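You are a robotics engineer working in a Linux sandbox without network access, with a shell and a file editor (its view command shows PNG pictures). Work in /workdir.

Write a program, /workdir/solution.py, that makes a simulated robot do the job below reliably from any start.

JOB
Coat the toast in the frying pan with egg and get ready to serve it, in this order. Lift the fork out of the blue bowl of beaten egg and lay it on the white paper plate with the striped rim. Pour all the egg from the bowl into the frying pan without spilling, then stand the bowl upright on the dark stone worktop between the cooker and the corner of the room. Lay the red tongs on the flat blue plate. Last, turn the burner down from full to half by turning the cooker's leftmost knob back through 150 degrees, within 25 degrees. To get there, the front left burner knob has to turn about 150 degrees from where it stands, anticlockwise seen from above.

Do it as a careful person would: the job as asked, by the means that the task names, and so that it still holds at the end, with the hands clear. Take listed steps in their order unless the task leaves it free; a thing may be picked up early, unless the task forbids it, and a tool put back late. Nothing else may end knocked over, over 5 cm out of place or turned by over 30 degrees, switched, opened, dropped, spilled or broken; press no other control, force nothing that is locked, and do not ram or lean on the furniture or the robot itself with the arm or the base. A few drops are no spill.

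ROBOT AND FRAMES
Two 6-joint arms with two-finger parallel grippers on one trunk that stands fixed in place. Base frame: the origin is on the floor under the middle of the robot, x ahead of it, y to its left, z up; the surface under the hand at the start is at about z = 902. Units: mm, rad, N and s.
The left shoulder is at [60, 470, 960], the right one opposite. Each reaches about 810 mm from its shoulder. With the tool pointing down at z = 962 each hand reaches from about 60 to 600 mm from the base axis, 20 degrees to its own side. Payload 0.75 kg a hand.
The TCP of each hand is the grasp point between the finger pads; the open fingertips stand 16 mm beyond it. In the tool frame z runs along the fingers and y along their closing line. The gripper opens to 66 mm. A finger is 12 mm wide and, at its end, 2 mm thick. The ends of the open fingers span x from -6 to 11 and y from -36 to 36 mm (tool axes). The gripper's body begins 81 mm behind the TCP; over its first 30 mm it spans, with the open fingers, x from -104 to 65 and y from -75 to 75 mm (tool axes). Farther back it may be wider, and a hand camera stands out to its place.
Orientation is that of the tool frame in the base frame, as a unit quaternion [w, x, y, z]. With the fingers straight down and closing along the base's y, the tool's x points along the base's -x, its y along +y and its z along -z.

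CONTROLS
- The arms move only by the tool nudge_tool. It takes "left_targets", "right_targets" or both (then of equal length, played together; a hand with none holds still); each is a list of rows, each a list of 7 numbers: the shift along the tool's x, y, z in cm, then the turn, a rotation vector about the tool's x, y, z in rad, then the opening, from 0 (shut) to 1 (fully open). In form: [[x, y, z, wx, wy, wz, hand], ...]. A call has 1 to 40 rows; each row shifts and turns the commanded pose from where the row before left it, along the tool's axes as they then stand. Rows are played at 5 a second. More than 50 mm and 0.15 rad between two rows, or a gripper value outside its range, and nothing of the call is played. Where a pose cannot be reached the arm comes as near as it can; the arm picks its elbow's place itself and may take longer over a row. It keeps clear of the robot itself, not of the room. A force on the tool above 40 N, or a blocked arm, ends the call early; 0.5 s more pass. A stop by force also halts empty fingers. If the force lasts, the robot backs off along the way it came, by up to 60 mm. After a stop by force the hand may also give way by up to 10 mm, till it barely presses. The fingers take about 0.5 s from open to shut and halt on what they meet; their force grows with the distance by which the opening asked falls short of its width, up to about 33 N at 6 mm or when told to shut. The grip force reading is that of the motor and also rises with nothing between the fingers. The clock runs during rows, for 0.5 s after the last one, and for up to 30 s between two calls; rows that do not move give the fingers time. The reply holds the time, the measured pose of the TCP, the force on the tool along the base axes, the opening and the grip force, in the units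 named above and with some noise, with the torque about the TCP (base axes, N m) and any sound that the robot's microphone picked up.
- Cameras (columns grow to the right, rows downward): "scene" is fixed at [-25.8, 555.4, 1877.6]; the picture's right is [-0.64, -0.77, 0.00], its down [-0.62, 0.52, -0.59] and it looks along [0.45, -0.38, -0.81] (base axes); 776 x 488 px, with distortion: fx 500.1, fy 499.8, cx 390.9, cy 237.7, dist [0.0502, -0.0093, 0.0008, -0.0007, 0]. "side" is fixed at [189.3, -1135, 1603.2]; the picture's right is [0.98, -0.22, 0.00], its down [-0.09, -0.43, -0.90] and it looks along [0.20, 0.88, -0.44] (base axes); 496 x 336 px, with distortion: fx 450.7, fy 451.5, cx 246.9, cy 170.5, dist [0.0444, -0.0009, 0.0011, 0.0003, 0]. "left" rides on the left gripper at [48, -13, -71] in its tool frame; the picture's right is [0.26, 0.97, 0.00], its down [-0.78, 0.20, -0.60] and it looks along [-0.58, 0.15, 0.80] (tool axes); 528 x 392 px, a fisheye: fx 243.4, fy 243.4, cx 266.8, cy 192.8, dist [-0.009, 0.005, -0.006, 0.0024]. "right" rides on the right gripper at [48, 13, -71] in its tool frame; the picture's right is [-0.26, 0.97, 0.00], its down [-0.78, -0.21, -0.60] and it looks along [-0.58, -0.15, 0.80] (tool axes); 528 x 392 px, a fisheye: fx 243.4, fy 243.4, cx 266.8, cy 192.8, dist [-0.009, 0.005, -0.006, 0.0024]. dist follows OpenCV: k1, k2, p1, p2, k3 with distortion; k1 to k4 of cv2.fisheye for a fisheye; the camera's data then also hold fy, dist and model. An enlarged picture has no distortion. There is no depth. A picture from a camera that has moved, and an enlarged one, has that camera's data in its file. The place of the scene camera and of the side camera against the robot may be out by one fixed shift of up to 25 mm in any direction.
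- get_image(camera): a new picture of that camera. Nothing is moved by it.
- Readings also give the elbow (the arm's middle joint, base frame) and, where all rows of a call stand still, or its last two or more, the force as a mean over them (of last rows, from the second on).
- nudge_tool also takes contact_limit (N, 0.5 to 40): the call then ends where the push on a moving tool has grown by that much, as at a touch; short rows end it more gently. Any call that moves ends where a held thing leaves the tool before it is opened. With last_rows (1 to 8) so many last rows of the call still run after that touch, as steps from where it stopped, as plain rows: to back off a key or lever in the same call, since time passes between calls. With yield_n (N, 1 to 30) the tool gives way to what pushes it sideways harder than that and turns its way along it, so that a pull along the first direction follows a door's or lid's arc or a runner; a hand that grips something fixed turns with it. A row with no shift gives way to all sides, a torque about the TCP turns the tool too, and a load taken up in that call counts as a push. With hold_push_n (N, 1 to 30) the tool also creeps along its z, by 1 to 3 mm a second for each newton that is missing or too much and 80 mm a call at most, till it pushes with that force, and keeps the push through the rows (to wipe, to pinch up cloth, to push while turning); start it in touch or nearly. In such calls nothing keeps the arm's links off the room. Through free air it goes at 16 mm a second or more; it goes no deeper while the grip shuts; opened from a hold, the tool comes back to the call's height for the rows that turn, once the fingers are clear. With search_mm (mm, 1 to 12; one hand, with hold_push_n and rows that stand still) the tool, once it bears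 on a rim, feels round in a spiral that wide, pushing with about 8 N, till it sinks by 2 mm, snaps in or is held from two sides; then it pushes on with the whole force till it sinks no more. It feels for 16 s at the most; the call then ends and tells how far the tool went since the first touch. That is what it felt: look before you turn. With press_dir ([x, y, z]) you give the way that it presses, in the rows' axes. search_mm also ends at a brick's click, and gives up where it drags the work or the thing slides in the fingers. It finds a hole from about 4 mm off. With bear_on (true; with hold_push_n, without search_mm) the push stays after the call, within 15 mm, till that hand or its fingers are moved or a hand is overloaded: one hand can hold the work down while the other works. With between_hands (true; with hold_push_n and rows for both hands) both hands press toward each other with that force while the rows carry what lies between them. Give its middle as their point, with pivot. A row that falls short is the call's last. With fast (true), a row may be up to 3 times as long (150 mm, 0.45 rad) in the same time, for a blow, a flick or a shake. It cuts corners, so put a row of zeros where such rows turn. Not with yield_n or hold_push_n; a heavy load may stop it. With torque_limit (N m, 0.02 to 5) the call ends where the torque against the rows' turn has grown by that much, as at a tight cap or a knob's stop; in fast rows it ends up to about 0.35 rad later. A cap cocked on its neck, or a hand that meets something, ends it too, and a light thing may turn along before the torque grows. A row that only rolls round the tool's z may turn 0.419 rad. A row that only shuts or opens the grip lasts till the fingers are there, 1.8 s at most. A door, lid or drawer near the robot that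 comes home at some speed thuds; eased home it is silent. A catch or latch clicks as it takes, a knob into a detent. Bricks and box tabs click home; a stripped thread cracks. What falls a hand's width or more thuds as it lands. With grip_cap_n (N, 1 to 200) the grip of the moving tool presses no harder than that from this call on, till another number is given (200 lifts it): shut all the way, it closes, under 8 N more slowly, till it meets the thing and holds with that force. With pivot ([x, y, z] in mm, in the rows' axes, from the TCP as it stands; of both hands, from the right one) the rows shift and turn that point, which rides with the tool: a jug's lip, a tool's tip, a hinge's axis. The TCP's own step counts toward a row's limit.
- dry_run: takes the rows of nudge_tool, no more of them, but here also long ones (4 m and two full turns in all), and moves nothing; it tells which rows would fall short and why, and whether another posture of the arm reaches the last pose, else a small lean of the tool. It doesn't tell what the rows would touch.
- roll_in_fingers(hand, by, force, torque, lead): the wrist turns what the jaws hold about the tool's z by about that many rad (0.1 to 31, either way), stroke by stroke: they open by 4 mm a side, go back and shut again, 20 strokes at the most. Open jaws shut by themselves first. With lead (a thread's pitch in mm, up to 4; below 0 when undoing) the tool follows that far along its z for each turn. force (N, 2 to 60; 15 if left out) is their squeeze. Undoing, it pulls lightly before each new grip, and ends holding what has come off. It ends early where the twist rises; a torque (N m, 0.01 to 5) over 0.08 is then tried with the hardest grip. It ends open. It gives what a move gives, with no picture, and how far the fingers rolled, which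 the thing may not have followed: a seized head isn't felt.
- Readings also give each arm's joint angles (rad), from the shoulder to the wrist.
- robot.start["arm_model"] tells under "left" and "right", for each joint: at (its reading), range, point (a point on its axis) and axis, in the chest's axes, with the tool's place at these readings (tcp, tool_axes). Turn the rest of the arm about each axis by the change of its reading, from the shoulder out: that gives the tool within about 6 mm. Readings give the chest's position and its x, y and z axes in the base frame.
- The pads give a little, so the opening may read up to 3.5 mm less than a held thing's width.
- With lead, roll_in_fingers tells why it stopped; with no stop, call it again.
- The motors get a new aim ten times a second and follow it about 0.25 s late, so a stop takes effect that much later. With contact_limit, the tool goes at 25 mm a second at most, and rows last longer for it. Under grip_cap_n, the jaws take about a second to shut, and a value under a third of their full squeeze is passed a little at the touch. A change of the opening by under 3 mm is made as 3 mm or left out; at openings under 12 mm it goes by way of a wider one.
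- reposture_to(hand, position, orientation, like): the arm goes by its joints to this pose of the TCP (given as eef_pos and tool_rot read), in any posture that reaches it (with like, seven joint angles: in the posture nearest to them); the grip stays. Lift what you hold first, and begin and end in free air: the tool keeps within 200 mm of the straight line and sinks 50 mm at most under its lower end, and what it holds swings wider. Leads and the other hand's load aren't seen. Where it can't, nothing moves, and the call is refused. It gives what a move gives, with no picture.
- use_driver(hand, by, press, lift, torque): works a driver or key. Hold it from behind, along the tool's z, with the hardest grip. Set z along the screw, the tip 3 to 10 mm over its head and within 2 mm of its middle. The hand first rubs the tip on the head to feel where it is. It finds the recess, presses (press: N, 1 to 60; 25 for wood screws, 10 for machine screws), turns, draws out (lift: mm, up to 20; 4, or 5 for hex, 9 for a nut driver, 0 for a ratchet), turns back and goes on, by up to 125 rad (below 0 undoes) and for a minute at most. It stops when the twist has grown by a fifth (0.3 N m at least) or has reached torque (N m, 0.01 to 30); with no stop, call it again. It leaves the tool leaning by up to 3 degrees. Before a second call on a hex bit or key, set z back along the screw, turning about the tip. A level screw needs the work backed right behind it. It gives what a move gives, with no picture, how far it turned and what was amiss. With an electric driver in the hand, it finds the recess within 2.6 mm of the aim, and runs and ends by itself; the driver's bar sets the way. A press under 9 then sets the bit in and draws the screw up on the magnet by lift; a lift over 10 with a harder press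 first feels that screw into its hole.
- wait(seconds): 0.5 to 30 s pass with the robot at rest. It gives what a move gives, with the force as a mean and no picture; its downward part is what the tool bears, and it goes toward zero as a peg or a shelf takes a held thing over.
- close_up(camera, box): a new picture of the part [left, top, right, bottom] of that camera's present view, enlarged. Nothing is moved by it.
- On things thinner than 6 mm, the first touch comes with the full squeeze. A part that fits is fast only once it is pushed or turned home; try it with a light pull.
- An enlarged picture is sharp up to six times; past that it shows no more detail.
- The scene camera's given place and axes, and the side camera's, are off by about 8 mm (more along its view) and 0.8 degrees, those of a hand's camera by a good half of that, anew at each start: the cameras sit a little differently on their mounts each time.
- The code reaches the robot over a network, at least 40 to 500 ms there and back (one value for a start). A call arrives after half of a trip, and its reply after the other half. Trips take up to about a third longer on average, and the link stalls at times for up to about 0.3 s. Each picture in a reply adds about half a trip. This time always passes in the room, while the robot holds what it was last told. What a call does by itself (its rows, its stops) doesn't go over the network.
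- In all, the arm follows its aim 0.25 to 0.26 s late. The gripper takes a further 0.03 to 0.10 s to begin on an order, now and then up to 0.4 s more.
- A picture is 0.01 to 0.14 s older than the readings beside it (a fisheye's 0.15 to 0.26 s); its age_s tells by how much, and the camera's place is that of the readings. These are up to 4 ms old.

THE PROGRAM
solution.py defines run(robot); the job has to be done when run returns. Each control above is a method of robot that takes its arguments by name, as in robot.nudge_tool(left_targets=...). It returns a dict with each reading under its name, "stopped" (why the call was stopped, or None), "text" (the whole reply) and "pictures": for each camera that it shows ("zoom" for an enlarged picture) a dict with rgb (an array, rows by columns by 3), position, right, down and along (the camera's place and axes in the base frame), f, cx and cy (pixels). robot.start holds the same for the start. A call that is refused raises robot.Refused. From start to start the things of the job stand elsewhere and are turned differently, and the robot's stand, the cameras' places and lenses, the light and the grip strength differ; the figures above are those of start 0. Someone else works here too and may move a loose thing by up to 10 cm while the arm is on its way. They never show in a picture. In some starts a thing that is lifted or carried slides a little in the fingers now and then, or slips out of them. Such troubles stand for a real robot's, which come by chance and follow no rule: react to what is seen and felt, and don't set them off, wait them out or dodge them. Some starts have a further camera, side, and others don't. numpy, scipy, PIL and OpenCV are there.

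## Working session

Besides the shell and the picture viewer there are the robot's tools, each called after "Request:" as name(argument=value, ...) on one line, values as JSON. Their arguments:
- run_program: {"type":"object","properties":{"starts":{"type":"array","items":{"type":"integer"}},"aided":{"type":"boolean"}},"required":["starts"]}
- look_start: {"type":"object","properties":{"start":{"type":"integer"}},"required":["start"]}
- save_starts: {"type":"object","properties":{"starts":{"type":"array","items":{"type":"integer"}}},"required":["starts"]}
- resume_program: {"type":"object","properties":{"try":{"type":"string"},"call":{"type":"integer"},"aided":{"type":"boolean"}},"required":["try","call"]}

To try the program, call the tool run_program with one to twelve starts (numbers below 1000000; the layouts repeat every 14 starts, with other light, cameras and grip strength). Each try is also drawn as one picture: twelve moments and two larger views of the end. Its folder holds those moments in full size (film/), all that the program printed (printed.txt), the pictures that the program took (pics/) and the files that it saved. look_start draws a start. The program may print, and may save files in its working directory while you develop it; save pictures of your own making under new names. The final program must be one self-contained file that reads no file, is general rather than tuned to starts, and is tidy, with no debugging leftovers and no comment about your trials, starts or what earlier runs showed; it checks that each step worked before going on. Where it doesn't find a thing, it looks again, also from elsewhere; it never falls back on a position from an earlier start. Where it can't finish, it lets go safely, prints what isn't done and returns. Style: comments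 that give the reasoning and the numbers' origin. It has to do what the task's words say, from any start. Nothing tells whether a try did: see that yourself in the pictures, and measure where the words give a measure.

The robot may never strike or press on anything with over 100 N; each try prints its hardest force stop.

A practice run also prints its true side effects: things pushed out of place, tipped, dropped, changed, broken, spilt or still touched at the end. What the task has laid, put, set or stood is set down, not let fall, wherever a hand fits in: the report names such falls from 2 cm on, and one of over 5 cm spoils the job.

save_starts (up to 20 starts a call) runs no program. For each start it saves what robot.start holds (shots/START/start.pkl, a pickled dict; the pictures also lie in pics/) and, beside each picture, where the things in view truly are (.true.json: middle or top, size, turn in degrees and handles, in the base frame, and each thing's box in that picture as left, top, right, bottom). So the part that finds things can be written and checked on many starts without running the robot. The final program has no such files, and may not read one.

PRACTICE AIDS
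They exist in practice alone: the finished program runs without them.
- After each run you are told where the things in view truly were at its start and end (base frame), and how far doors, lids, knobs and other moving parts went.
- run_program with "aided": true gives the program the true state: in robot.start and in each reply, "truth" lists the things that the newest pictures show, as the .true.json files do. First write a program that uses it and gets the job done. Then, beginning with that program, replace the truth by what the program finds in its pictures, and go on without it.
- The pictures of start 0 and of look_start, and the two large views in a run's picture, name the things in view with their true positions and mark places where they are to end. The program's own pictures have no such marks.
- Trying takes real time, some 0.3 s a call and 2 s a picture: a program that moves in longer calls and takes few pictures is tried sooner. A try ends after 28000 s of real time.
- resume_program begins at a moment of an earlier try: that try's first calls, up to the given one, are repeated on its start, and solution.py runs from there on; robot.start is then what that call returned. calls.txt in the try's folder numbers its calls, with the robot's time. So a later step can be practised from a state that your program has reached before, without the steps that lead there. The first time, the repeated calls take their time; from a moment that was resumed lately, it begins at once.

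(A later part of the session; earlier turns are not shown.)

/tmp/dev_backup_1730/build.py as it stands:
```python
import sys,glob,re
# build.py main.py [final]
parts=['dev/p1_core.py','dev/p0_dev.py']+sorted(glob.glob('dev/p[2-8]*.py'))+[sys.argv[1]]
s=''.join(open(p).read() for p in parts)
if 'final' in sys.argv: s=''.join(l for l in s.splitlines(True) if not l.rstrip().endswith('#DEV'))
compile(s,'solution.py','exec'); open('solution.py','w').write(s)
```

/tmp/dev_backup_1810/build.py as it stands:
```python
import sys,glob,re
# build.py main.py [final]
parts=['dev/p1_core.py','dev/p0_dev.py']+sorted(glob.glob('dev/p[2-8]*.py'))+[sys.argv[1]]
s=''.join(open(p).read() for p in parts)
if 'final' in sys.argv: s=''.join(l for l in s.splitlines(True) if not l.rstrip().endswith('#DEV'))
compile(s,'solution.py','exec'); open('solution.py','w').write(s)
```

Request:
run_program(starts=[51,52,53,54,55,56,57,58,59,60])

```text
start 51: the program ran to its end; ended at 315 s after 160 calls; force stops 0; side effects: none; picture: runs/024_start51/film.png
truly, at the start (base frame, mm): salad fork middle [564.0, 267.0, 930.0], turned -6.0 degrees; paper plate middle [603.0, 486.0, 923.0], turned -175.0 degrees; plastic bowl middle [565.0, 266.0, 943.0], turned -16.0 degrees; frying pan middle [516.0, 25.0, 955.0], turned 155.0 degrees; corner worktop top [700.0, 410.0, 914.0], turned -90.0 degrees; tongs middle [465.0, -285.0, 929.0], turned -90.0 degrees; side plate middle [620.0, -326.0, 924.0], turned -104.0 degrees; front left burner knob middle [350.0, 52.0, 901.0], turned to 300.0 degrees (shut 0.0, open 300.0); rear right burner knob middle [350.0, -443.0, 901.0], turned to 0.0 degrees (shut 0.0, open 300.0); front right burner knob middle [350.0, -532.0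, 901.0], turned to 0.0 degrees (shut 0.0, open 300.0); oven dial middle [339.0, -335.0, 899.0], turned to 0.0 degrees (shut 0.0, open 280.0); rear left burner knob middle [350.0, -37.0, 901.0], turned to 0.0 degrees (shut 0.0, open 300.0)
truly, at the end (base frame, mm): salad fork middle [595.0, 492.0, 936.0], turned -30.0 degrees; paper plate middle [603.0, 486.0, 923.0], turned -175.0 degrees; plastic bowl middle [555.0, 278.0, 943.0], turned 3.0 degrees; frying pan middle [516.0, 25.0, 955.0], turned 155.0 degrees; corner worktop top [700.0, 410.0, 914.0], turned -90.0 degrees; tongs middle [631.0, -315.0, 946.0], turned -31.0 degrees; side plate middle [620.0, -326.0, 924.0], turned -104.0 degrees; front left burner knob middle [350.0, 52.0, 901.0], turned to 149.8 degrees (shut 0.0, open 300.0); oven dial middle [339.0, -335.0, 899.0], turned to 0.0 degrees (shut 0.0, open 280.0); rear right burner knob middle [350.0, -443.0, 901.0], turned to 0.0 degrees (shut 0.0, open 300.0); front right burner knob middle [350.0, -532.0, 901.0], turned to 0.0 degrees (shut 0.0, open 300.0); coffee maker switch middle [366.0, 688.0, 1126.0], slid to 0.0 (shut 0.0, open 16.0); coffee maker lid middle [364.0, 744.0, 1143.0], turned to -0.0 degrees (shut 0.0, open 95.0); steel carafe middle [376.0, 734.0, 980.0], turned -32.0 degrees; rear left burner knob middle [350.0, -37.0, 901.0], turned to 0.0 degrees (shut 0.0, open 300.0); butter pat middle [628.0, 507.0, 921.0]
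truly, parts that move: front left burner knob turns from 0 (shut) to 300 (open) degrees: 300 at the start, 149.8 to 300 on the way, 149.8 at the end; rear right burner knob turns from 0 (shut) to 300 (open) degrees: 0 at the start, 0 to 0 on the way, 0 at the end; front right burner knob turns from 0 (shut) to 300 (open) degrees: 0 at the start, 0 to 0 on the way, 0 at the end; oven dial turns from 0 (shut) to 280 (open) degrees: 0 at the start, 0 to 0 on the way, 0 at the end; rear left burner knob turns from 0 (shut) to 300 (open) degrees: 0 at the start, 0 to 0 on the way, 0 at the end; coffee maker switch slides from 0 (shut) to 16 (open) mm: 0 at the start, 0 to 0 on the way, 0 at the end; coffee maker lid turns from 0 (shut) to 95 (open) degrees: -0 at the start, -0 to -0 on the way, -0 at the end; pan cabinet drawer slides from 0 (shut) to 392 (open) mm: 0 at the start, 0 to 0 on the way, 0 at the end

start 52: the program ran to its end; ended at 329 s after 170 calls; force stops 0; side effects: none; picture: runs/024_start52/film.png
truly, at the start (base frame, mm): salad fork middle [514.0, 267.0, 930.0], turned -6.0 degrees; paper plate middle [480.0, 516.0, 923.0], turned 158.0 degrees; plastic bowl middle [515.0, 266.0, 943.0], turned -16.0 degrees; frying pan middle [466.0, 25.0, 955.0], turned 155.0 degrees; corner worktop top [650.0, 410.0, 914.0], turned -90.0 degrees; tongs middle [415.0, -285.0, 929.0], turned -90.0 degrees; side plate middle [554.0, -302.0, 924.0], turned 93.0 degrees; front left burner knob middle [300.0, 52.0, 901.0], turned to 300.0 degrees (shut 0.0, open 300.0); rear right burner knob middle [300.0, -443.0, 901.0], turned to 0.0 degrees (shut 0.0, open 300.0); front right burner knob middle [300.0, -532.0, 901.0], turned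 to 0.0 degrees (shut 0.0, open 300.0); oven dial middle [289.0, -335.0, 899.0], turned to 0.0 degrees (shut 0.0, open 280.0); rear left burner knob middle [300.0, -37.0, 901.0], turned to 0.0 degrees (shut 0.0, open 300.0); buttered toast middle [539.0, -8.0, 926.0]
truly, at the end (base frame, mm): salad fork middle [465.0, 516.0, 936.0], turned 1.0 degrees; paper plate middle [480.0, 516.0, 923.0], turned 158.0 degrees; plastic bowl middle [519.0, 284.0, 943.0], turned -2.0 degrees; frying pan middle [465.0, 25.0, 955.0], turned 155.0 degrees; corner worktop top [650.0, 410.0, 914.0], turned -90.0 degrees; tongs middle [561.0, -291.0, 946.0], turned -32.0 degrees; side plate middle [554.0, -302.0, 924.0], turned 93.0 degrees; front left burner knob middle [300.0, 52.0, 901.0], turned to 152.7 degrees (shut 0.0, open 300.0); oven dial middle [289.0, -335.0, 899.0], turned to 0.0 degrees (shut 0.0, open 280.0); rear right burner knob middle [300.0, -443.0, 901.0], turned to 0.0 degrees (shut 0.0, open 300.0); front right burner knob middle [300.0, -532.0, 901.0], turned to 0.0 degrees (shut 0.0, open 300.0); coffee maker switch middle [316.0, 688.0, 1126.0], slid to 0.0 (shut 0.0, open 16.0); butter pat middle [508.0, 523.0, 922.0]; coffee maker lid middle [314.0, 744.0, 1143.0], turned to -0.0 degrees (shut 0.0, open 95.0); steel carafe middle [326.0, 734.0, 980.0], turned -32.0 degrees; rear left burner knob middle [300.0, -37.0, 901.0], turned to 0.0 degrees (shut 0.0, open 300.0)
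truly, parts that move: front left burner knob turns from 0 (shut) to 300 (open) degrees: 300 at the start, 152.7 to 300 on the way, 152.7 at the end; rear right burner knob turns from 0 (shut) to 300 (open) degrees: 0 at the start, 0 to 0 on the way, 0 at the end; front right burner knob turns from 0 (shut) to 300 (open) degrees: 0 at the start, 0 to 0 on the way, 0 at the end; oven dial turns from 0 (shut) to 280 (open) degrees: 0 at the start, 0 to 0 on the way, 0 at the end; rear left burner knob turns from 0 (shut) to 300 (open) degrees: 0 at the start, 0 to 0 on the way, 0 at the end; pan cabinet drawer slides from 0 (shut) to 392 (open) mm: 0 at the start, 0 to 0 on the way, 0 at the end; coffee maker switch slides from 0 (shut) to 16 (open) mm: 0 at the start, 0 to 0 on the way, 0 at the end; coffee maker lid turns from 0 (shut) to 95 (open) degrees: -0 at the start, -0 to -0 on the way, -0 at the end

start 53: the program ran to its end; ended at 325 s after 155 calls; force stops 0; side effects: none; picture: runs/024_start53/film.png
truly, at the start (base frame, mm): salad fork middle [514.0, 317.0, 930.0], turned -6.0 degrees; paper plate middle [586.0, 622.0, 923.0], turned 5.0 degrees; plastic bowl middle [515.0, 316.0, 943.0], turned -16.0 degrees; frying pan middle [466.0, 75.0, 955.0], turned 155.0 degrees; corner worktop top [650.0, 460.0, 914.0], turned -90.0 degrees; tongs middle [415.0, -235.0, 929.0], turned -90.0 degrees; side plate middle [583.0, -255.0, 924.0], turned 176.0 degrees; front left burner knob middle [300.0, 102.0, 901.0], turned to 300.0 degrees (shut 0.0, open 300.0); front right burner knob middle [300.0, -482.0, 901.0], turned to 0.0 degrees (shut 0.0, open 300.0); rear right burner knob middle [300.0, -393.0, 901.0], turned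 to 0.0 degrees (shut 0.0, open 300.0); oven dial middle [289.0, -285.0, 899.0], turned to 0.0 degrees (shut 0.0, open 280.0); rear left burner knob middle [300.0, 13.0, 901.0], turned to 0.0 degrees (shut 0.0, open 300.0); dinner plate middle [565.0, -720.0, 926.0], turned -90.0 degrees; buttered toast middle [539.0, 42.0, 926.0]
truly, at the end (base frame, mm): salad fork middle [570.0, 625.0, 936.0], turned -12.0 degrees; paper plate middle [586.0, 622.0, 923.0], turned 5.0 degrees; plastic bowl middle [520.0, 334.0, 943.0], turned -9.0 degrees; frying pan middle [466.0, 75.0, 955.0], turned 155.0 degrees; corner worktop top [650.0, 460.0, 914.0], turned -90.0 degrees; tongs middle [596.0, -264.0, 946.0], turned -120.0 degrees; side plate middle [584.0, -254.0, 924.0], turned 176.0 degrees; front left burner knob middle [300.0, 102.0, 901.0], turned to 148.7 degrees (shut 0.0, open 300.0); rear right burner knob middle [300.0, -393.0, 901.0], turned to 0.0 degrees (shut 0.0, open 300.0); oven dial middle [289.0, -285.0, 899.0], turned to 0.0 degrees (shut 0.0, open 280.0); front right burner knob middle [300.0, -482.0, 901.0], turned to 0.0 degrees (shut 0.0, open 300.0); coffee maker switch middle [316.0, 738.0, 1126.0], slid to 0.0 (shut 0.0, open 16.0); butter pat middle [561.0, 601.0, 921.0]; coffee maker lid middle [314.0, 794.0, 1143.0], turned to -0.0 degrees (shut 0.0, open 95.0); rear left burner knob middle [300.0, 13.0, 901.0], turned to 0.0 degrees (shut 0.0, open 300.0)
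truly, parts that move: front left burner knob turns from 0 (shut) to 300 (open) degrees: 300 at the start, 148.7 to 300 on the way, 148.7 at the end; front right burner knob turns from 0 (shut) to 300 (open) degrees: 0 at the start, 0 to 0 on the way, 0 at the end; rear right burner knob turns from 0 (shut) to 300 (open) degrees: 0 at the start, 0 to 0 on the way, 0 at the end; oven dial turns from 0 (shut) to 280 (open) degrees: 0 at the start, 0 to 0 on the way, 0 at the end; rear left burner knob turns from 0 (shut) to 300 (open) degrees: 0 at the start, 0 to 0 on the way, 0 at the end; pan cabinet drawer slides from 0 (shut) to 392 (open) mm: 0 at the start, 0 to 0 on the way, 0 at the end; coffee maker switch slides from 0 (shut) to 16 (open) mm: 0 at the start, 0 to 0 on the way, 0 at the end; coffee maker lid turns from 0 (shut) to 95 (open) degrees: -0 at the start, -0 to -0 on the way, -0 at the end

start 54: the program ran to its end; ended at 351 s after 150 calls; force stops 0; side effects: none; picture: runs/024_start54/film.png
truly, at the start (base frame, mm): salad fork middle [564.0, 317.0, 930.0], turned -6.0 degrees; paper plate middle [625.0, 598.0, 923.0], turned 61.0 degrees; plastic bowl middle [565.0, 316.0, 943.0], turned -16.0 degrees; frying pan middle [516.0, 75.0, 955.0], turned 155.0 degrees; corner worktop top [700.0, 460.0, 914.0], turned -90.0 degrees; tongs middle [465.0, -235.0, 929.0], turned -90.0 degrees; side plate middle [614.0, -281.0, 924.0], turned -179.0 degrees; front left burner knob middle [350.0, 102.0, 901.0], turned to 300.0 degrees (shut 0.0, open 300.0); front right burner knob middle [350.0, -482.0, 901.0], turned to 0.0 degrees (shut 0.0, open 300.0); rear right burner knob middle [350.0, -393.0, 901.0], turned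 to 0.0 degrees (shut 0.0, open 300.0); oven dial middle [339.0, -285.0, 899.0], turned to 0.0 degrees (shut 0.0, open 280.0); rear left burner knob middle [350.0, 13.0, 901.0], turned to 0.0 degrees (shut 0.0, open 300.0)
truly, at the end (base frame, mm): salad fork middle [613.0, 590.0, 936.0], turned 30.0 degrees; paper plate middle [625.0, 598.0, 923.0], turned 61.0 degrees; plastic bowl middle [570.0, 332.0, 943.0], turned -37.0 degrees; frying pan middle [516.0, 75.0, 955.0], turned 155.0 degrees; corner worktop top [700.0, 460.0, 914.0], turned -90.0 degrees; tongs middle [622.0, -293.0, 946.0], turned -132.0 degrees; side plate middle [614.0, -281.0, 924.0], turned -179.0 degrees; front left burner knob middle [350.0, 102.0, 901.0], turned to 149.1 degrees (shut 0.0, open 300.0); rear right burner knob middle [350.0, -393.0, 901.0], turned to 0.0 degrees (shut 0.0, open 300.0); oven dial middle [339.0, -285.0, 899.0], turned to 0.0 degrees (shut 0.0, open 280.0); front right burner knob middle [350.0, -482.0, 901.0], turned to 0.0 degrees (shut 0.0, open 300.0); coffee maker lid middle [364.0, 794.0, 1143.0], turned to -0.0 degrees (shut 0.0, open 95.0); butter pat middle [629.0, 566.0, 921.0]; rear left burner knob middle [350.0, 13.0, 901.0], turned to 0.0 degrees (shut 0.0, open 300.0)
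truly, parts that move: front left burner knob turns from 0 (shut) to 300 (open) degrees: 300 at the start, 149 to 300 on the way, 149.1 at the end; front right burner knob turns from 0 (shut) to 300 (open) degrees: 0 at the start, 0 to 0 on the way, 0 at the end; rear right burner knob turns from 0 (shut) to 300 (open) degrees: 0 at the start, 0 to 0 on the way, 0 at the end; oven dial turns from 0 (shut) to 280 (open) degrees: 0 at the start, 0 to 0 on the way, 0 at the end; rear left burner knob turns from 0 (shut) to 300 (open) degrees: 0 at the start, 0 to 0 on the way, 0 at the end; coffee maker lid turns from 0 (shut) to 95 (open) degrees: -0 at the start, -0 to -0 on the way, -0 at the end; coffee maker switch slides from 0 (shut) to 16 (open) mm: 0 at the start, 0 to 0 on the way, 0 at the end; right browning dial turns from 0 (shut) to 250 (open) degrees: 100 at the start, 100 to 100 on the way, 100 at the end

start 55: the program ran to its end; ended at 300 s after 147 calls; force stops 0; side effects: none; picture: runs/024_start55/film.png
truly, at the start (base frame, mm): salad fork middle [564.0, 267.0, 930.0], turned -6.0 degrees; paper plate middle [614.0, 600.0, 923.0], turned -176.0 degrees; plastic bowl middle [565.0, 266.0, 943.0], turned -16.0 degrees; frying pan middle [516.0, 25.0, 955.0], turned 155.0 degrees; corner worktop top [700.0, 410.0, 914.0], turned -90.0 degrees; tongs middle [465.0, -285.0, 929.0], turned -90.0 degrees; side plate middle [642.0, -341.0, 924.0], turned 88.0 degrees; front left burner knob middle [350.0, 52.0, 901.0], turned to 300.0 degrees (shut 0.0, open 300.0); rear right burner knob middle [350.0, -443.0, 901.0], turned to 0.0 degrees (shut 0.0, open 300.0); front right burner knob middle [350.0, -532.0, 901.0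], turned to 0.0 degrees (shut 0.0, open 300.0); oven dial middle [339.0, -335.0, 899.0], turned to 0.0 degrees (shut 0.0, open 280.0); rear left burner knob middle [350.0, -37.0, 901.0], turned to 0.0 degrees (shut 0.0, open 300.0)
truly, at the end (base frame, mm): salad fork middle [601.0, 592.0, 936.0], turned 30.0 degrees; paper plate middle [614.0, 600.0, 923.0], turned -176.0 degrees; plastic bowl middle [573.0, 280.0, 943.0], turned -34.0 degrees; frying pan middle [516.0, 25.0, 955.0], turned 155.0 degrees; corner worktop top [700.0, 410.0, 914.0], turned -90.0 degrees; tongs middle [655.0, -333.0, 946.0], turned -44.0 degrees; side plate middle [642.0, -341.0, 924.0], turned 88.0 degrees; front left burner knob middle [350.0, 52.0, 901.0], turned to 152.6 degrees (shut 0.0, open 300.0); oven dial middle [339.0, -335.0, 899.0], turned to 0.0 degrees (shut 0.0, open 280.0); rear right burner knob middle [350.0, -443.0, 901.0], turned to 0.0 degrees (shut 0.0, open 300.0); front right burner knob middle [350.0, -532.0, 901.0], turned to 0.0 degrees (shut 0.0, open 300.0); coffee maker switch middle [366.0, 688.0, 1126.0], slid to 0.0 (shut 0.0, open 16.0); coffee maker lid middle [364.0, 744.0, 1143.0], turned to -0.0 degrees (shut 0.0, open 95.0); steel carafe middle [376.0, 734.0, 980.0], turned -32.0 degrees; rear left burner knob middle [350.0, -37.0, 901.0], turned to 0.0 degrees (shut 0.0, open 300.0); coffee maker middle [356.0, 785.0, 1026.0], turned 10.0 degrees
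truly, parts that move: front left burner knob turns from 0 (shut) to 300 (open) degrees: 300 at the start, 152.6 to 300 on the way, 152.6 at the end; rear right burner knob turns from 0 (shut) to 300 (open) degrees: 0 at the start, 0 to 0 on the way, 0 at the end; front right burner knob turns from 0 (shut) to 300 (open) degrees: 0 at the start, 0 to 0 on the way, 0 at the end; oven dial turns from 0 (shut) to 280 (open) degrees: 0 at the start, 0 to 0 on the way, 0 at the end; rear left burner knob turns from 0 (shut) to 300 (open) degrees: 0 at the start, 0 to 0 on the way, 0 at the end; pan cabinet drawer slides from 0 (shut) to 392 (open) mm: 0 at the start, 0 to 0 on the way, 0 at the end; coffee maker switch slides from 0 (shut) to 16 (open) mm: 0 at the start, 0 to 0 on the way, 0 at the end; coffee maker lid turns from 0 (shut) to 95 (open) degrees: -0 at the start, -0 to -0 on the way, -0 at the end

start 56: the program ran to its end; ended at 331 s after 144 calls; force stops 3, the hardest at 42 N; side effects: none; picture: runs/024_start56/film.png
truly, at the start (base frame, mm): salad fork middle [514.0, 307.0, 930.0], turned -175.0 degrees; paper plate middle [516.0, 536.0, 923.0], turned -8.0 degrees; plastic bowl middle [513.0, 308.0, 943.0], turned 175.0 degrees; frying pan middle [525.0, 45.0, 955.0], turned -179.0 degrees; corner worktop top [700.0, 460.0, 914.0], turned -90.0 degrees; tongs middle [465.0, -235.0, 929.0], turned -90.0 degrees; side plate middle [622.0, -250.0, 924.0], turned 94.0 degrees; front left burner knob middle [350.0, 102.0, 901.0], turned to 300.0 degrees (shut 0.0, open 300.0); front right burner knob middle [350.0, -482.0, 901.0], turned to 0.0 degrees (shut 0.0, open 300.0); rear right burner knob middle [350.0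, -393.0, 901.0], turned to 0.0 degrees (shut 0.0, open 300.0); oven dial middle [339.0, -285.0, 899.0], turned to 0.0 degrees (shut 0.0, open 280.0); butter pat middle [487.0, 521.0, 921.0]; rear left burner knob middle [350.0, 13.0, 901.0], turned to 0.0 degrees (shut 0.0, open 300.0)
truly, at the end (base frame, mm): salad fork middle [527.0, 518.0, 935.0], turned 119.0 degrees; paper plate middle [516.0, 536.0, 923.0], turned -8.0 degrees; plastic bowl middle [581.0, 329.0, 943.0], turned -161.0 degrees; frying pan middle [525.0, 45.0, 955.0], turned -178.0 degrees; corner worktop top [700.0, 460.0, 914.0], turned -90.0 degrees; tongs middle [633.0, -261.0, 946.0], turned -136.0 degrees; side plate middle [622.0, -250.0, 924.0], turned 94.0 degrees; front left burner knob middle [350.0, 102.0, 901.0], turned to 294.7 degrees (shut 0.0, open 300.0); rear right burner knob middle [350.0, -393.0, 901.0], turned to 0.0 degrees (shut 0.0, open 300.0); oven dial middle [339.0, -285.0, 899.0], turned to 0.0 degrees (shut 0.0, open 280.0); front right burner knob middle [350.0, -482.0, 901.0], turned to 0.0 degrees (shut 0.0, open 300.0); butter pat middle [487.0, 521.0, 921.0]; coffee maker switch middle [366.0, 738.0, 1126.0], slid to 0.0 (shut 0.0, open 16.0); coffee maker lid middle [364.0, 794.0, 1143.0], turned to -0.0 degrees (shut 0.0, open 95.0); rear left burner knob middle [350.0, 13.0, 901.0], turned to 0.0 degrees (shut 0.0, open 300.0); steel carafe middle [376.0, 784.0, 980.0], turned -32.0 degrees
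truly, parts that move: front left burner knob turns from 0 (shut) to 300 (open) degrees: 300 at the start, 294.7 to 300 on the way, 294.7 at the end; front right burner knob turns from 0 (shut) to 300 (open) degrees: 0 at the start, 0 to 0 on the way, 0 at the end; rear right burner knob turns from 0 (shut) to 300 (open) degrees: 0 at the start, 0 to 0 on the way, 0 at the end; oven dial turns from 0 (shut) to 280 (open) degrees: 0 at the start, 0 to 0 on the way, 0 at the end; rear left burner knob turns from 0 (shut) to 300 (open) degrees: 0 at the start, 0 to 0 on the way, 0 at the end; pan cabinet drawer slides from 0 (shut) to 392 (open) mm: 0 at the start, 0 to 0 on the way, 0 at the end; coffee maker switch slides from 0 (shut) to 16 (open) mm: 0 at the start, 0 to 0 on the way, 0 at the end; coffee maker lid turns from 0 (shut) to 95 (open) degrees: -0 at the start, -0 to -0 on the way, -0 at the end
Stopped while turning the burner down: the left arm is held up: stopped in row 2 (left hand): the force on the tool passed its limit at 40 N (the readings are from after the stop); the commanded pose is now the measured one.
Not done: turning the burner down

start 57: the program ran to its end; ended at 312 s after 145 calls; force stops 0; side effects: none; picture: runs/024_start57/film.png
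truly, at the start (base frame, mm): salad fork middle [514.0, 267.0, 930.0], turned -6.0 degrees; paper plate middle [555.0, 573.0, 923.0], turned 144.0 degrees; plastic bowl middle [515.0, 266.0, 943.0], turned -16.0 degrees; frying pan middle [466.0, 25.0, 955.0], turned 155.0 degrees; corner worktop top [650.0, 410.0, 914.0], turned -90.0 degrees; tongs middle [415.0, -285.0, 929.0], turned -90.0 degrees; side plate middle [570.0, -270.0, 924.0], turned -90.0 degrees; front left burner knob middle [300.0, 52.0, 901.0], turned to 300.0 degrees (shut 0.0, open 300.0); rear right burner knob middle [300.0, -443.0, 901.0], turned to 0.0 degrees (shut 0.0, open 300.0); front right burner knob middle [300.0, -532.0, 901.0], turned to 0.0 degrees (shut 0.0, open 300.0); oven dial middle [289.0, -335.0, 899.0], turned to 0.0 degrees (shut 0.0, open 280.0); rear left burner knob middle [300.0, -37.0, 901.0], turned to 0.0 degrees (shut 0.0, open 300.0); buttered toast middle [539.0, -8.0, 926.0]
truly, at the end (base frame, mm): salad fork middle [549.0, 585.0, 936.0], turned -60.0 degrees; paper plate middle [555.0, 573.0, 923.0], turned 144.0 degrees; plastic bowl middle [526.0, 278.0, 943.0], turned 0.0 degrees; frying pan middle [466.0, 25.0, 955.0], turned 156.0 degrees; corner worktop top [650.0, 410.0, 914.0], turned -90.0 degrees; tongs middle [578.0, -259.0, 946.0], turned -30.0 degrees; side plate middle [570.0, -270.0, 924.0], turned -90.0 degrees; front left burner knob middle [300.0, 52.0, 901.0], turned to 148.8 degrees (shut 0.0, open 300.0); oven dial middle [289.0, -335.0, 899.0], turned to 0.0 degrees (shut 0.0, open 280.0); rear right burner knob middle [300.0, -443.0, 901.0], turned to 0.0 degrees (shut 0.0, open 300.0); front right burner knob middle [300.0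, -532.0, 901.0], turned to 0.0 degrees (shut 0.0, open 300.0); coffee maker switch middle [316.0, 688.0, 1126.0], slid to 0.0 (shut 0.0, open 16.0); coffee maker lid middle [314.0, 744.0, 1143.0], turned to -0.0 degrees (shut 0.0, open 95.0); steel carafe middle [326.0, 734.0, 980.0], turned -32.0 degrees; butter pat middle [588.0, 572.0, 921.0]; rear left burner knob middle [300.0, -37.0, 901.0], turned to 0.0 degrees (shut 0.0, open 300.0)
truly, parts that move: front left burner knob turns from 0 (shut) to 300 (open) degrees: 300 at the start, 148.8 to 300 on the way, 148.8 at the end; rear right burner knob turns from 0 (shut) to 300 (open) degrees: 0 at the start, 0 to 0 on the way, 0 at the end; front right burner knob turns from 0 (shut) to 300 (open) degrees: 0 at the start, 0 to 0 on the way, 0 at the end; oven dial turns from 0 (shut) to 280 (open) degrees: 0 at the start, 0 to 0 on the way, 0 at the end; rear left burner knob turns from 0 (shut) to 300 (open) degrees: 0 at the start, 0 to 0 on the way, 0 at the end; coffee maker lid turns from 0 (shut) to 95 (open) degrees: -0 at the start, -0 to -0 on the way, -0 at the end; coffee maker switch slides from 0 (shut) to 16 (open) mm: 0 at the start, 0 to 0 on the way, 0 at the end; right browning dial turns from 0 (shut) to 250 (open) degrees: 100 at the start, 100 to 100 on the way, 100 at the end

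start 58: the program ran to its end; ended at 345 s after 186 calls; force stops 0; side effects: none; picture: runs/024_start58/film.png
truly, at the start (base frame, mm): salad fork middle [514.0, 267.0, 930.0], turned -6.0 degrees; paper plate middle [459.0, 484.0, 923.0], turned -175.0 degrees; plastic bowl middle [515.0, 266.0, 943.0], turned -16.0 degrees; frying pan middle [466.0, 25.0, 955.0], turned 155.0 degrees; corner worktop top [650.0, 410.0, 914.0], turned -90.0 degrees; tongs middle [415.0, -285.0, 929.0], turned -90.0 degrees; side plate middle [581.0, -330.0, 924.0], turned -9.0 degrees; front left burner knob middle [300.0, 52.0, 901.0], turned to 300.0 degrees (shut 0.0, open 300.0); rear right burner knob middle [300.0, -443.0, 901.0], turned to 0.0 degrees (shut 0.0, open 300.0); front right burner knob middle [300.0, -532.0, 901.0], turned to 0.0 degrees (shut 0.0, open 300.0); oven dial middle [289.0, -335.0, 899.0], turned to 0.0 degrees (shut 0.0, open 280.0); rear left burner knob middle [300.0, -37.0, 901.0], turned to 0.0 degrees (shut 0.0, open 300.0); buttered toast middle [539.0, -8.0, 926.0]
truly, at the end (base frame, mm): salad fork middle [450.0, 496.0, 936.0], turned -45.0 degrees; paper plate middle [459.0, 484.0, 923.0], turned -175.0 degrees; plastic bowl middle [525.0, 276.0, 943.0], turned -5.0 degrees; frying pan middle [466.0, 20.0, 955.0], turned 153.0 degrees; corner worktop top [650.0, 410.0, 914.0], turned -90.0 degrees; tongs middle [595.0, -335.0, 946.0], turned -105.0 degrees; side plate middle [581.0, -330.0, 924.0], turned -9.0 degrees; front left burner knob middle [300.0, 52.0, 901.0], turned to 151.5 degrees (shut 0.0, open 300.0); oven dial middle [289.0, -335.0, 899.0], turned to 0.0 degrees (shut 0.0, open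 280.0); rear right burner knob middle [300.0, -443.0, 901.0], turned to 0.0 degrees (shut 0.0, open 300.0); front right burner knob middle [300.0, -532.0, 901.0], turned to 0.0 degrees (shut 0.0, open 300.0); coffee maker switch middle [316.0, 688.0, 1126.0], slid to 0.0 (shut 0.0, open 16.0); butter pat middle [484.0, 505.0, 921.0]; coffee maker lid middle [314.0, 744.0, 1143.0], turned to -0.0 degrees (shut 0.0, open 95.0); steel carafe middle [326.0, 734.0, 980.0], turned -32.0 degrees; rear left burner knob middle [300.0, -37.0, 901.0], turned to 0.0 degrees (shut 0.0, open 300.0)
truly, parts that move: front left burner knob turns from 0 (shut) to 300 (open) degrees: 300 at the start, 151.5 to 300 on the way, 151.5 at the end; rear right burner knob turns from 0 (shut) to 300 (open) degrees: 0 at the start, 0 to 0 on the way, 0 at the end; front right burner knob turns from 0 (shut) to 300 (open) degrees: 0 at the start, 0 to 0 on the way, 0 at the end; oven dial turns from 0 (shut) to 280 (open) degrees: 0 at the start, 0 to 0 on the way, 0 at the end; rear left burner knob turns from 0 (shut) to 300 (open) degrees: 0 at the start, 0 to 0 on the way, 0 at the end; pan cabinet drawer slides from 0 (shut) to 392 (open) mm: 0 at the start, 0 to 0 on the way, 0 at the end; coffee maker switch slides from 0 (shut) to 16 (open) mm: 0 at the start, 0 to 0 on the way, 0 at the end; coffee maker lid turns from 0 (shut) to 95 (open) degrees: -0 at the start, -0 to -0 on the way, -0 at the end

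start 59: the program ran to its end; ended at 323 s after 142 calls; force stops 0; side effects: none; picture: runs/024_start59/film.png
truly, at the start (base frame, mm): salad fork middle [564.0, 267.0, 930.0], turned -6.0 degrees; paper plate middle [536.0, 539.0, 923.0], turned 93.0 degrees; plastic bowl middle [565.0, 266.0, 943.0], turned -16.0 degrees; frying pan middle [516.0, 25.0, 955.0], turned 155.0 degrees; corner worktop top [700.0, 410.0, 914.0], turned -90.0 degrees; tongs middle [465.0, -285.0, 929.0], turned -90.0 degrees; side plate middle [608.0, -330.0, 924.0], turned -93.0 degrees; front left burner knob middle [350.0, 52.0, 901.0], turned to 300.0 degrees (shut 0.0, open 300.0); rear right burner knob middle [350.0, -443.0, 901.0], turned to 0.0 degrees (shut 0.0, open 300.0); front right burner knob middle [350.0, -532.0, 901.0], turned to 0.0 degrees (shut 0.0, open 300.0); oven dial middle [339.0, -335.0, 899.0], turned to 0.0 degrees (shut 0.0, open 280.0); rear left burner knob middle [350.0, -37.0, 901.0], turned to 0.0 degrees (shut 0.0, open 300.0)
truly, at the end (base frame, mm): salad fork middle [524.0, 537.0, 936.0], turned 15.0 degrees; paper plate middle [536.0, 539.0, 923.0], turned 93.0 degrees; plastic bowl middle [575.0, 282.0, 943.0], turned -1.0 degrees; frying pan middle [516.0, 25.0, 955.0], turned 156.0 degrees; corner worktop top [700.0, 410.0, 914.0], turned -90.0 degrees; tongs middle [613.0, -317.0, 946.0], turned -1.0 degrees; side plate middle [608.0, -330.0, 924.0], turned -93.0 degrees; front left burner knob middle [350.0, 52.0, 901.0], turned to 149.9 degrees (shut 0.0, open 300.0); oven dial middle [339.0, -335.0, 899.0], turned to 0.0 degrees (shut 0.0, open 280.0); rear right burner knob middle [350.0, -443.0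, 901.0], turned to 0.0 degrees (shut 0.0, open 300.0); front right burner knob middle [350.0, -532.0, 901.0], turned to 0.0 degrees (shut 0.0, open 300.0); coffee maker switch middle [366.0, 688.0, 1126.0], slid to 0.0 (shut 0.0, open 16.0); butter pat middle [556.0, 513.0, 921.0]; coffee maker lid middle [364.0, 744.0, 1143.0], turned to -0.0 degrees (shut 0.0, open 95.0); steel carafe middle [376.0, 734.0, 980.0], turned -32.0 degrees; rear left burner knob middle [350.0, -37.0, 901.0], turned to 0.0 degrees (shut 0.0, open 300.0)
truly, parts that move: front left burner knob turns from 0 (shut) to 300 (open) degrees: 300 at the start, 149.9 to 300 on the way, 149.9 at the end; rear right burner knob turns from 0 (shut) to 300 (open) degrees: 0 at the start, 0 to 0 on the way, 0 at the end; front right burner knob turns from 0 (shut) to 300 (open) degrees: 0 at the start, 0 to 0 on the way, 0 at the end; oven dial turns from 0 (shut) to 280 (open) degrees: 0 at the start, 0 to 0 on the way, 0 at the end; rear left burner knob turns from 0 (shut) to 300 (open) degrees: 0 at the start, 0 to 0 on the way, 0 at the end; pan cabinet drawer slides from 0 (shut) to 392 (open) mm: 0 at the start, 0 to 0 on the way, 0 at the end; coffee maker switch slides from 0 (shut) to 16 (open) mm: 0 at the start, 0 to 0 on the way, 0 at the end; coffee maker lid turns from 0 (shut) to 95 (open) degrees: -0 at the start, -0 to -0 on the way, -0 at the end

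start 60: the program ran to its end; ended at 290 s after 143 calls; force stops 0; side effects: none; picture: runs/024_start60/film.png
truly, at the start (base frame, mm): salad fork middle [564.0, 267.0, 930.0], turned -6.0 degrees; paper plate middle [584.0, 514.0, 923.0], turned 0.0 degrees; plastic bowl middle [565.0, 266.0, 943.0], turned -16.0 degrees; frying pan middle [516.0, 25.0, 955.0], turned 155.0 degrees; corner worktop top [700.0, 410.0, 914.0], turned -90.0 degrees; tongs middle [465.0, -285.0, 929.0], turned -90.0 degrees; side plate middle [618.0, -324.0, 924.0], turned -95.0 degrees; front left burner knob middle [350.0, 52.0, 901.0], turned to 300.0 degrees (shut 0.0, open 300.0); coffee maker switch middle [366.0, 688.0, 1126.0], slid to 0.0 (shut 0.0, open 16.0); rear right burner knob middle [350.0, -443.0, 901.0], turned to 0.0 degrees (shut 0.0, open 300.0); front right burner knob middle [350.0, -532.0, 901.0], turned to 0.0 degrees (shut 0.0, open 300.0); coffee maker lid middle [364.0, 744.0, 1143.0], turned to -0.0 degrees (shut 0.0, open 95.0); oven dial middle [339.0, -335.0, 899.0], turned to 0.0 degrees (shut 0.0, open 280.0); steel carafe middle [376.0, 734.0, 980.0], turned -32.0 degrees; butter pat middle [557.0, 496.0, 921.0]; coffee maker middle [356.0, 785.0, 1026.0], turned 10.0 degrees
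truly, at the end (base frame, mm): salad fork middle [575.0, 520.0, 936.0], turned -29.0 degrees; paper plate middle [584.0, 514.0, 923.0], turned 0.0 degrees; plastic bowl middle [569.0, 282.0, 943.0], turned -2.0 degrees; frying pan middle [516.0, 25.0, 955.0], turned 156.0 degrees; corner worktop top [700.0, 410.0, 914.0], turned -90.0 degrees; tongs middle [627.0, -310.0, 946.0], turned -29.0 degrees; side plate middle [619.0, -324.0, 924.0], turned -95.0 degrees; front left burner knob middle [350.0, 52.0, 901.0], turned to 150.5 degrees (shut 0.0, open 300.0); oven dial middle [339.0, -335.0, 899.0], turned to 0.0 degrees (shut 0.0, open 280.0); rear right burner knob middle [350.0, -443.0, 901.0], turned to 0.0 degrees (shut 0.0, open 300.0); front right burner knob middle [350.0, -532.0, 901.0], turned to 0.0 degrees (shut 0.0, open 300.0); butter pat middle [557.0, 496.0, 921.0]; coffee maker lid middle [364.0, 744.0, 1143.0], turned to -0.0 degrees (shut 0.0, open 95.0); steel carafe middle [376.0, 734.0, 980.0], turned -32.0 degrees; rear left burner knob middle [350.0, -37.0, 901.0], turned to 0.0 degrees (shut 0.0, open 300.0); coffee maker middle [356.0, 785.0, 1026.0], turned 10.0 degrees
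truly, parts that move: front left burner knob turns from 0 (shut) to 300 (open) degrees: 300 at the start, 150.5 to 300 on the way, 150.5 at the end; coffee maker switch slides from 0 (shut) to 16 (open) mm: 0 at the start, 0 to 0 on the way, 0 at the end; rear right burner knob turns from 0 (shut) to 300 (open) degrees: 0 at the start, 0 to 0 on the way, 0 at the end; front right burner knob turns from 0 (shut) to 300 (open) degrees: 0 at the start, 0 to 0 on the way, 0 at the end; coffee maker lid turns from 0 (shut) to 95 (open) degrees: -0 at the start, -0 to -0 on the way, -0 at the end; oven dial turns from 0 (shut) to 280 (open) degrees: 0 at the start, 0 to 0 on the way, 0 at the end; rear left burner knob turns from 0 (shut) to 300 (open) degrees: 0 at the start, 0 to 0 on the way, 0 at the end; pan cabinet drawer slides from 0 (shut) to 392 (open) mm: 0 at the start, 0 to 0 on the way, 0 at the end
```

View /workdir/runs/024_start56/film.png

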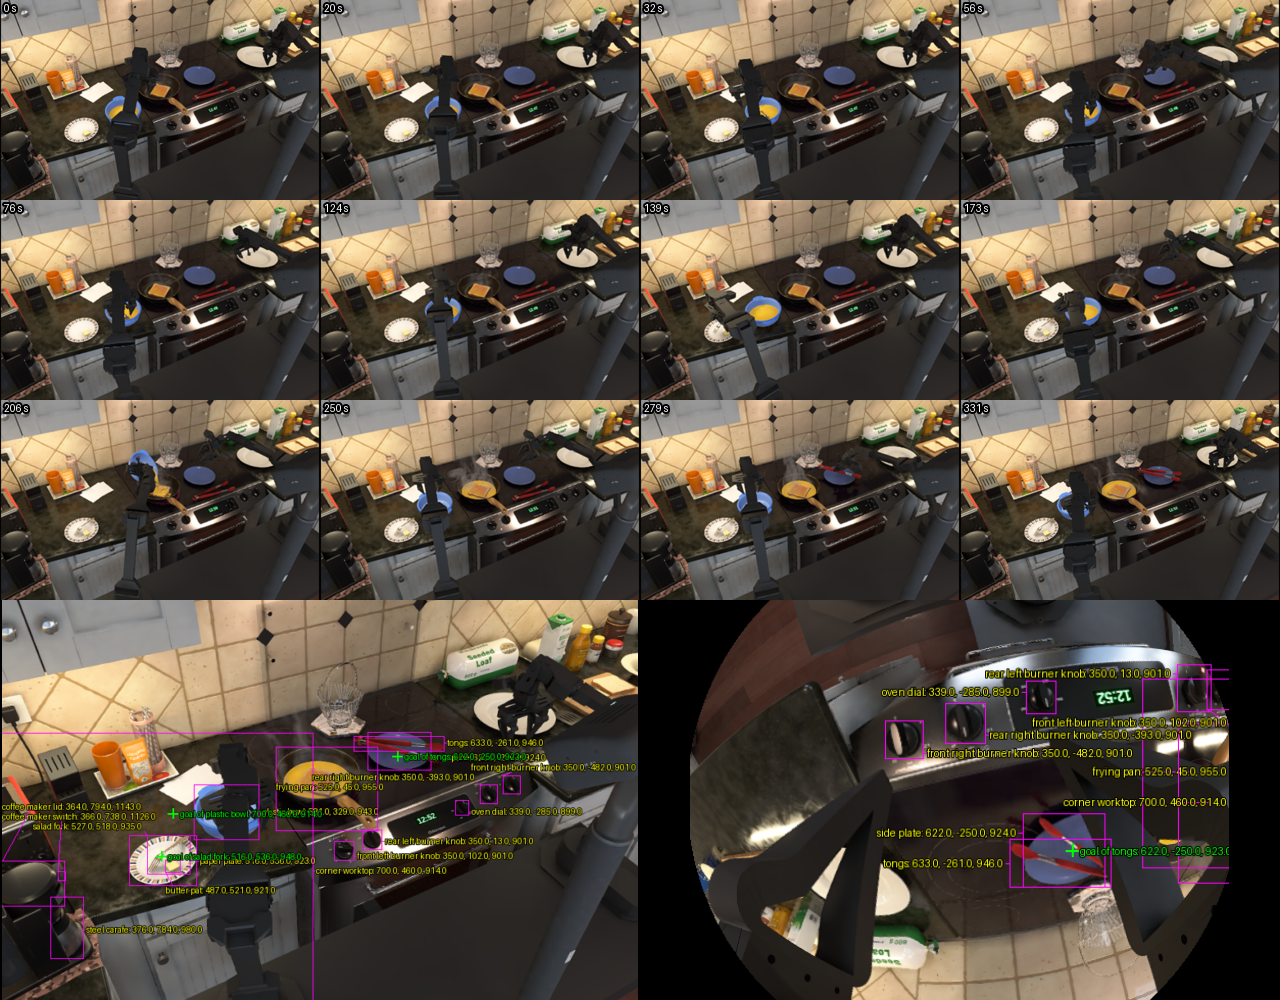

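```bash
cd /workdir; ls runs/024_start56 runs/024_start56/film; ls runs/024_start56/pics | tail -8; tail -25 runs/024_start56/calls.txt | cut -c1-330
```

```text
runs/024_start56:
calls.txt
film
film.png
pics
printed.txt
solution.py

runs/024_start56/film:
00_0s.png
01_20s.png
02_32s.png
03_56s.png
04_76s.png
05_124s.png
06_139s.png
07_173s.png
08_206s.png
09_250s.png
10_279s.png
11_331s.png
151_right.json
151_right.png
160_right.json
160_right.png
163_left.json
163_left.png
165_left.json
165_left.png
120 266.6 s get_image
121 268.9 s nudge_tool
122 271.1 s nudge_tool
123 273.4 s nudge_tool
124 276.7 s nudge_tool
125 277.2 s get_image
126 279.1 s nudge_tool
127 280.5 s nudge_tool
128 282.6 s nudge_tool
129 284.5 s nudge_tool
130 286.9 s nudge_tool
131 294.1 s nudge_tool
132 294.5 s get_image
133 299.9 s nudge_tool
134 303.0 s nudge_tool
135 303.4 s get_image
136 306.9 s nudge_tool
137 307.3 s get_image
138 314.9 s nudge_tool
139 317.4 s nudge_tool
140 319.2 s nudge_tool
141 320.7 s nudge_tool
142 322.2 s nudge_tool
143 328.6 s nudge_tool
144 330.3 s nudge_tool
```

```bash
cd /workdir; cp solution.py /tmp/final_024.py; python3 dev/build.py dev/main.py; cat dev/story.sh; cat dev/show.py
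```

```text
# story.sh run from-pattern lines
awk "/$2/{f=1} f" runs/$1/trace.txt | grep -E '^  >|view|stopped' | sed 's/array//g; s/  */ /g; s/np.float32//g' | awk '/^ view/{v=$2; next} {print "v" v, $0}' | cut -c1-${4:-150} | head -${3:-14}
exec(open('/workdir/dev/load.py').read())
# show.py cols run:i,j run:k ...
ims=[]
for a in sys.argv[2:]:
    run,ids=a.split(':'); V,d=load(run)
    for i in map(int,ids.split(',')):
        im=V[i].rgb[...,::-1].copy(); cv2.putText(im,f'{run} {i}',(3,14),0,0.5,(0,255,255),1); ims.append(im)
tile(ims,int(sys.argv[1]))
```

Request:
run_program(starts=[56,58])

```text
start 56: the program ran to its end; ended at 356 s after 153 calls; force stops 3, the hardest at 52 N; side effects: none; picture: runs/025_start56/film.png
truly, at the start (base frame, mm): salad fork middle [514.0, 307.0, 930.0], turned -175.0 degrees; paper plate middle [516.0, 536.0, 923.0], turned -8.0 degrees; plastic bowl middle [513.0, 308.0, 943.0], turned 175.0 degrees; frying pan middle [525.0, 45.0, 955.0], turned -179.0 degrees; corner worktop top [700.0, 460.0, 914.0], turned -90.0 degrees; tongs middle [465.0, -235.0, 929.0], turned -90.0 degrees; side plate middle [622.0, -250.0, 924.0], turned 94.0 degrees; front left burner knob middle [350.0, 102.0, 901.0], turned to 300.0 degrees (shut 0.0, open 300.0); front right burner knob middle [350.0, -482.0, 901.0], turned to 0.0 degrees (shut 0.0, open 300.0); rear right burner knob middle [350.0, -393.0, 901.0], turned to 0.0 degrees (shut 0.0, open 300.0); oven dial middle [339.0, -285.0, 899.0], turned to 0.0 degrees (shut 0.0, open 280.0); butter pat middle [487.0, 521.0, 921.0]; rear left burner knob middle [350.0, 13.0, 901.0], turned to 0.0 degrees (shut 0.0, open 300.0)
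truly, at the end (base frame, mm): salad fork middle [526.0, 519.0, 936.0], turned 119.0 degrees; paper plate middle [516.0, 536.0, 923.0], turned -8.0 degrees; plastic bowl middle [582.0, 331.0, 943.0], turned -158.0 degrees; frying pan middle [525.0, 45.0, 955.0], turned -178.0 degrees; corner worktop top [700.0, 460.0, 914.0], turned -90.0 degrees; tongs middle [632.0, -262.0, 946.0], turned -136.0 degrees; side plate middle [622.0, -250.0, 924.0], turned 94.0 degrees; front left burner knob middle [350.0, 102.0, 901.0], turned to 294.0 degrees (shut 0.0, open 300.0); rear right burner knob middle [350.0, -393.0, 901.0], turned to 0.0 degrees (shut 0.0, open 300.0); oven dial middle [339.0, -285.0, 899.0], turned to 0.0 degrees (shut 0.0, open 280.0); front right burner knob middle [350.0, -482.0, 901.0], turned to 0.0 degrees (shut 0.0, open 300.0); butter pat middle [487.0, 521.0, 921.0]; coffee maker switch middle [366.0, 738.0, 1126.0], slid to 0.0 (shut 0.0, open 16.0); coffee maker lid middle [364.0, 794.0, 1143.0], turned to -0.0 degrees (shut 0.0, open 95.0); rear left burner knob middle [350.0, 13.0, 901.0], turned to 0.0 degrees (shut 0.0, open 300.0)
truly, parts that move: front left burner knob turns from 0 (shut) to 300 (open) degrees: 300 at the start, 294 to 300 on the way, 294 at the end; front right burner knob turns from 0 (shut) to 300 (open) degrees: 0 at the start, 0 to 0 on the way, 0 at the end; rear right burner knob turns from 0 (shut) to 300 (open) degrees: 0 at the start, 0 to 0 on the way, 0 at the end; oven dial turns from 0 (shut) to 280 (open) degrees: 0 at the start, 0 to 0 on the way, 0 at the end; rear left burner knob turns from 0 (shut) to 300 (open) degrees: 0 at the start, 0 to 0 on the way, 0 at the end; pan cabinet drawer slides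 from 0 (shut) to 392 (open) mm: 0 at the start, 0 to 0 on the way, 0 at the end; coffee maker switch slides from 0 (shut) to 16 (open) mm: 0 at the start, 0 to 0 on the way, 0 at the end; coffee maker lid turns from 0 (shut) to 95 (open) degrees: -0 at the start, -0 to -0 on the way, -0 at the end
Stopped while turning the burner down: the left arm is held up: stopped in row 2 (left hand): the force on the tool passed its limit at 48 N (the readings are from after the stop); the commanded pose is now the measured one.
Not done: turning the burner down

start 58: the program ran to its end; ended at 289 s after 151 calls; force stops 0; side effects: none; picture: runs/025_start58/film.png
truly, at the start (base frame, mm): salad fork middle [514.0, 267.0, 930.0], turned -6.0 degrees; paper plate middle [459.0, 484.0, 923.0], turned -175.0 degrees; plastic bowl middle [515.0, 266.0, 943.0], turned -16.0 degrees; frying pan middle [466.0, 25.0, 955.0], turned 155.0 degrees; corner worktop top [650.0, 410.0, 914.0], turned -90.0 degrees; tongs middle [415.0, -285.0, 929.0], turned -90.0 degrees; side plate middle [581.0, -330.0, 924.0], turned -9.0 degrees; front left burner knob middle [300.0, 52.0, 901.0], turned to 300.0 degrees (shut 0.0, open 300.0); rear right burner knob middle [300.0, -443.0, 901.0], turned to 0.0 degrees (shut 0.0, open 300.0); front right burner knob middle [300.0, -532.0, 901.0], turned to 0.0 degrees (shut 0.0, open 300.0); oven dial middle [289.0, -335.0, 899.0], turned to 0.0 degrees (shut 0.0, open 280.0); rear left burner knob middle [300.0, -37.0, 901.0], turned to 0.0 degrees (shut 0.0, open 300.0); buttered toast middle [539.0, -8.0, 926.0]
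truly, at the end (base frame, mm): salad fork middle [451.0, 496.0, 936.0], turned -45.0 degrees; paper plate middle [459.0, 484.0, 923.0], turned -175.0 degrees; plastic bowl middle [525.0, 280.0, 943.0], turned -1.0 degrees; frying pan middle [466.0, 25.0, 955.0], turned 155.0 degrees; corner worktop top [650.0, 410.0, 914.0], turned -90.0 degrees; tongs middle [593.0, -321.0, 946.0], turned -45.0 degrees; side plate middle [581.0, -330.0, 924.0], turned -9.0 degrees; front left burner knob middle [300.0, 52.0, 901.0], turned to 152.5 degrees (shut 0.0, open 300.0); oven dial middle [289.0, -335.0, 899.0], turned to 0.0 degrees (shut 0.0, open 280.0); rear right burner knob middle [300.0, -443.0, 901.0], turned to 0.0 degrees (shut 0.0, open 300.0); front right burner knob middle [300.0, -532.0, 901.0], turned to 0.0 degrees (shut 0.0, open 300.0); coffee maker switch middle [316.0, 688.0, 1126.0], slid to 0.0 (shut 0.0, open 16.0); butter pat middle [484.0, 505.0, 921.0]; coffee maker lid middle [314.0, 744.0, 1143.0], turned to -0.0 degrees (shut 0.0, open 95.0); steel carafe middle [326.0, 734.0, 980.0], turned -32.0 degrees; rear left burner knob middle [300.0, -37.0, 901.0], turned to 0.0 degrees (shut 0.0, open 300.0)
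truly, parts that move: front left burner knob turns from 0 (shut) to 300 (open) degrees: 300 at the start, 152.5 to 300 on the way, 152.5 at the end; rear right burner knob turns from 0 (shut) to 300 (open) degrees: 0 at the start, 0 to 0 on the way, 0 at the end; front right burner knob turns from 0 (shut) to 300 (open) degrees: 0 at the start, 0 to 0 on the way, 0 at the end; oven dial turns from 0 (shut) to 280 (open) degrees: 0 at the start, 0 to 0 on the way, 0 at the end; rear left burner knob turns from 0 (shut) to 300 (open) degrees: 0 at the start, 0 to 0 on the way, 0 at the end; pan cabinet drawer slides from 0 (shut) to 392 (open) mm: 0 at the start, 0 to 0 on the way, 0 at the end; coffee maker switch slides from 0 (shut) to 16 (open) mm: 0 at the start, 0 to 0 on the way, 0 at the end; coffee maker lid turns from 0 (shut) to 95 (open) degrees: -0 at the start, -0 to -0 on the way, -0 at the end
```

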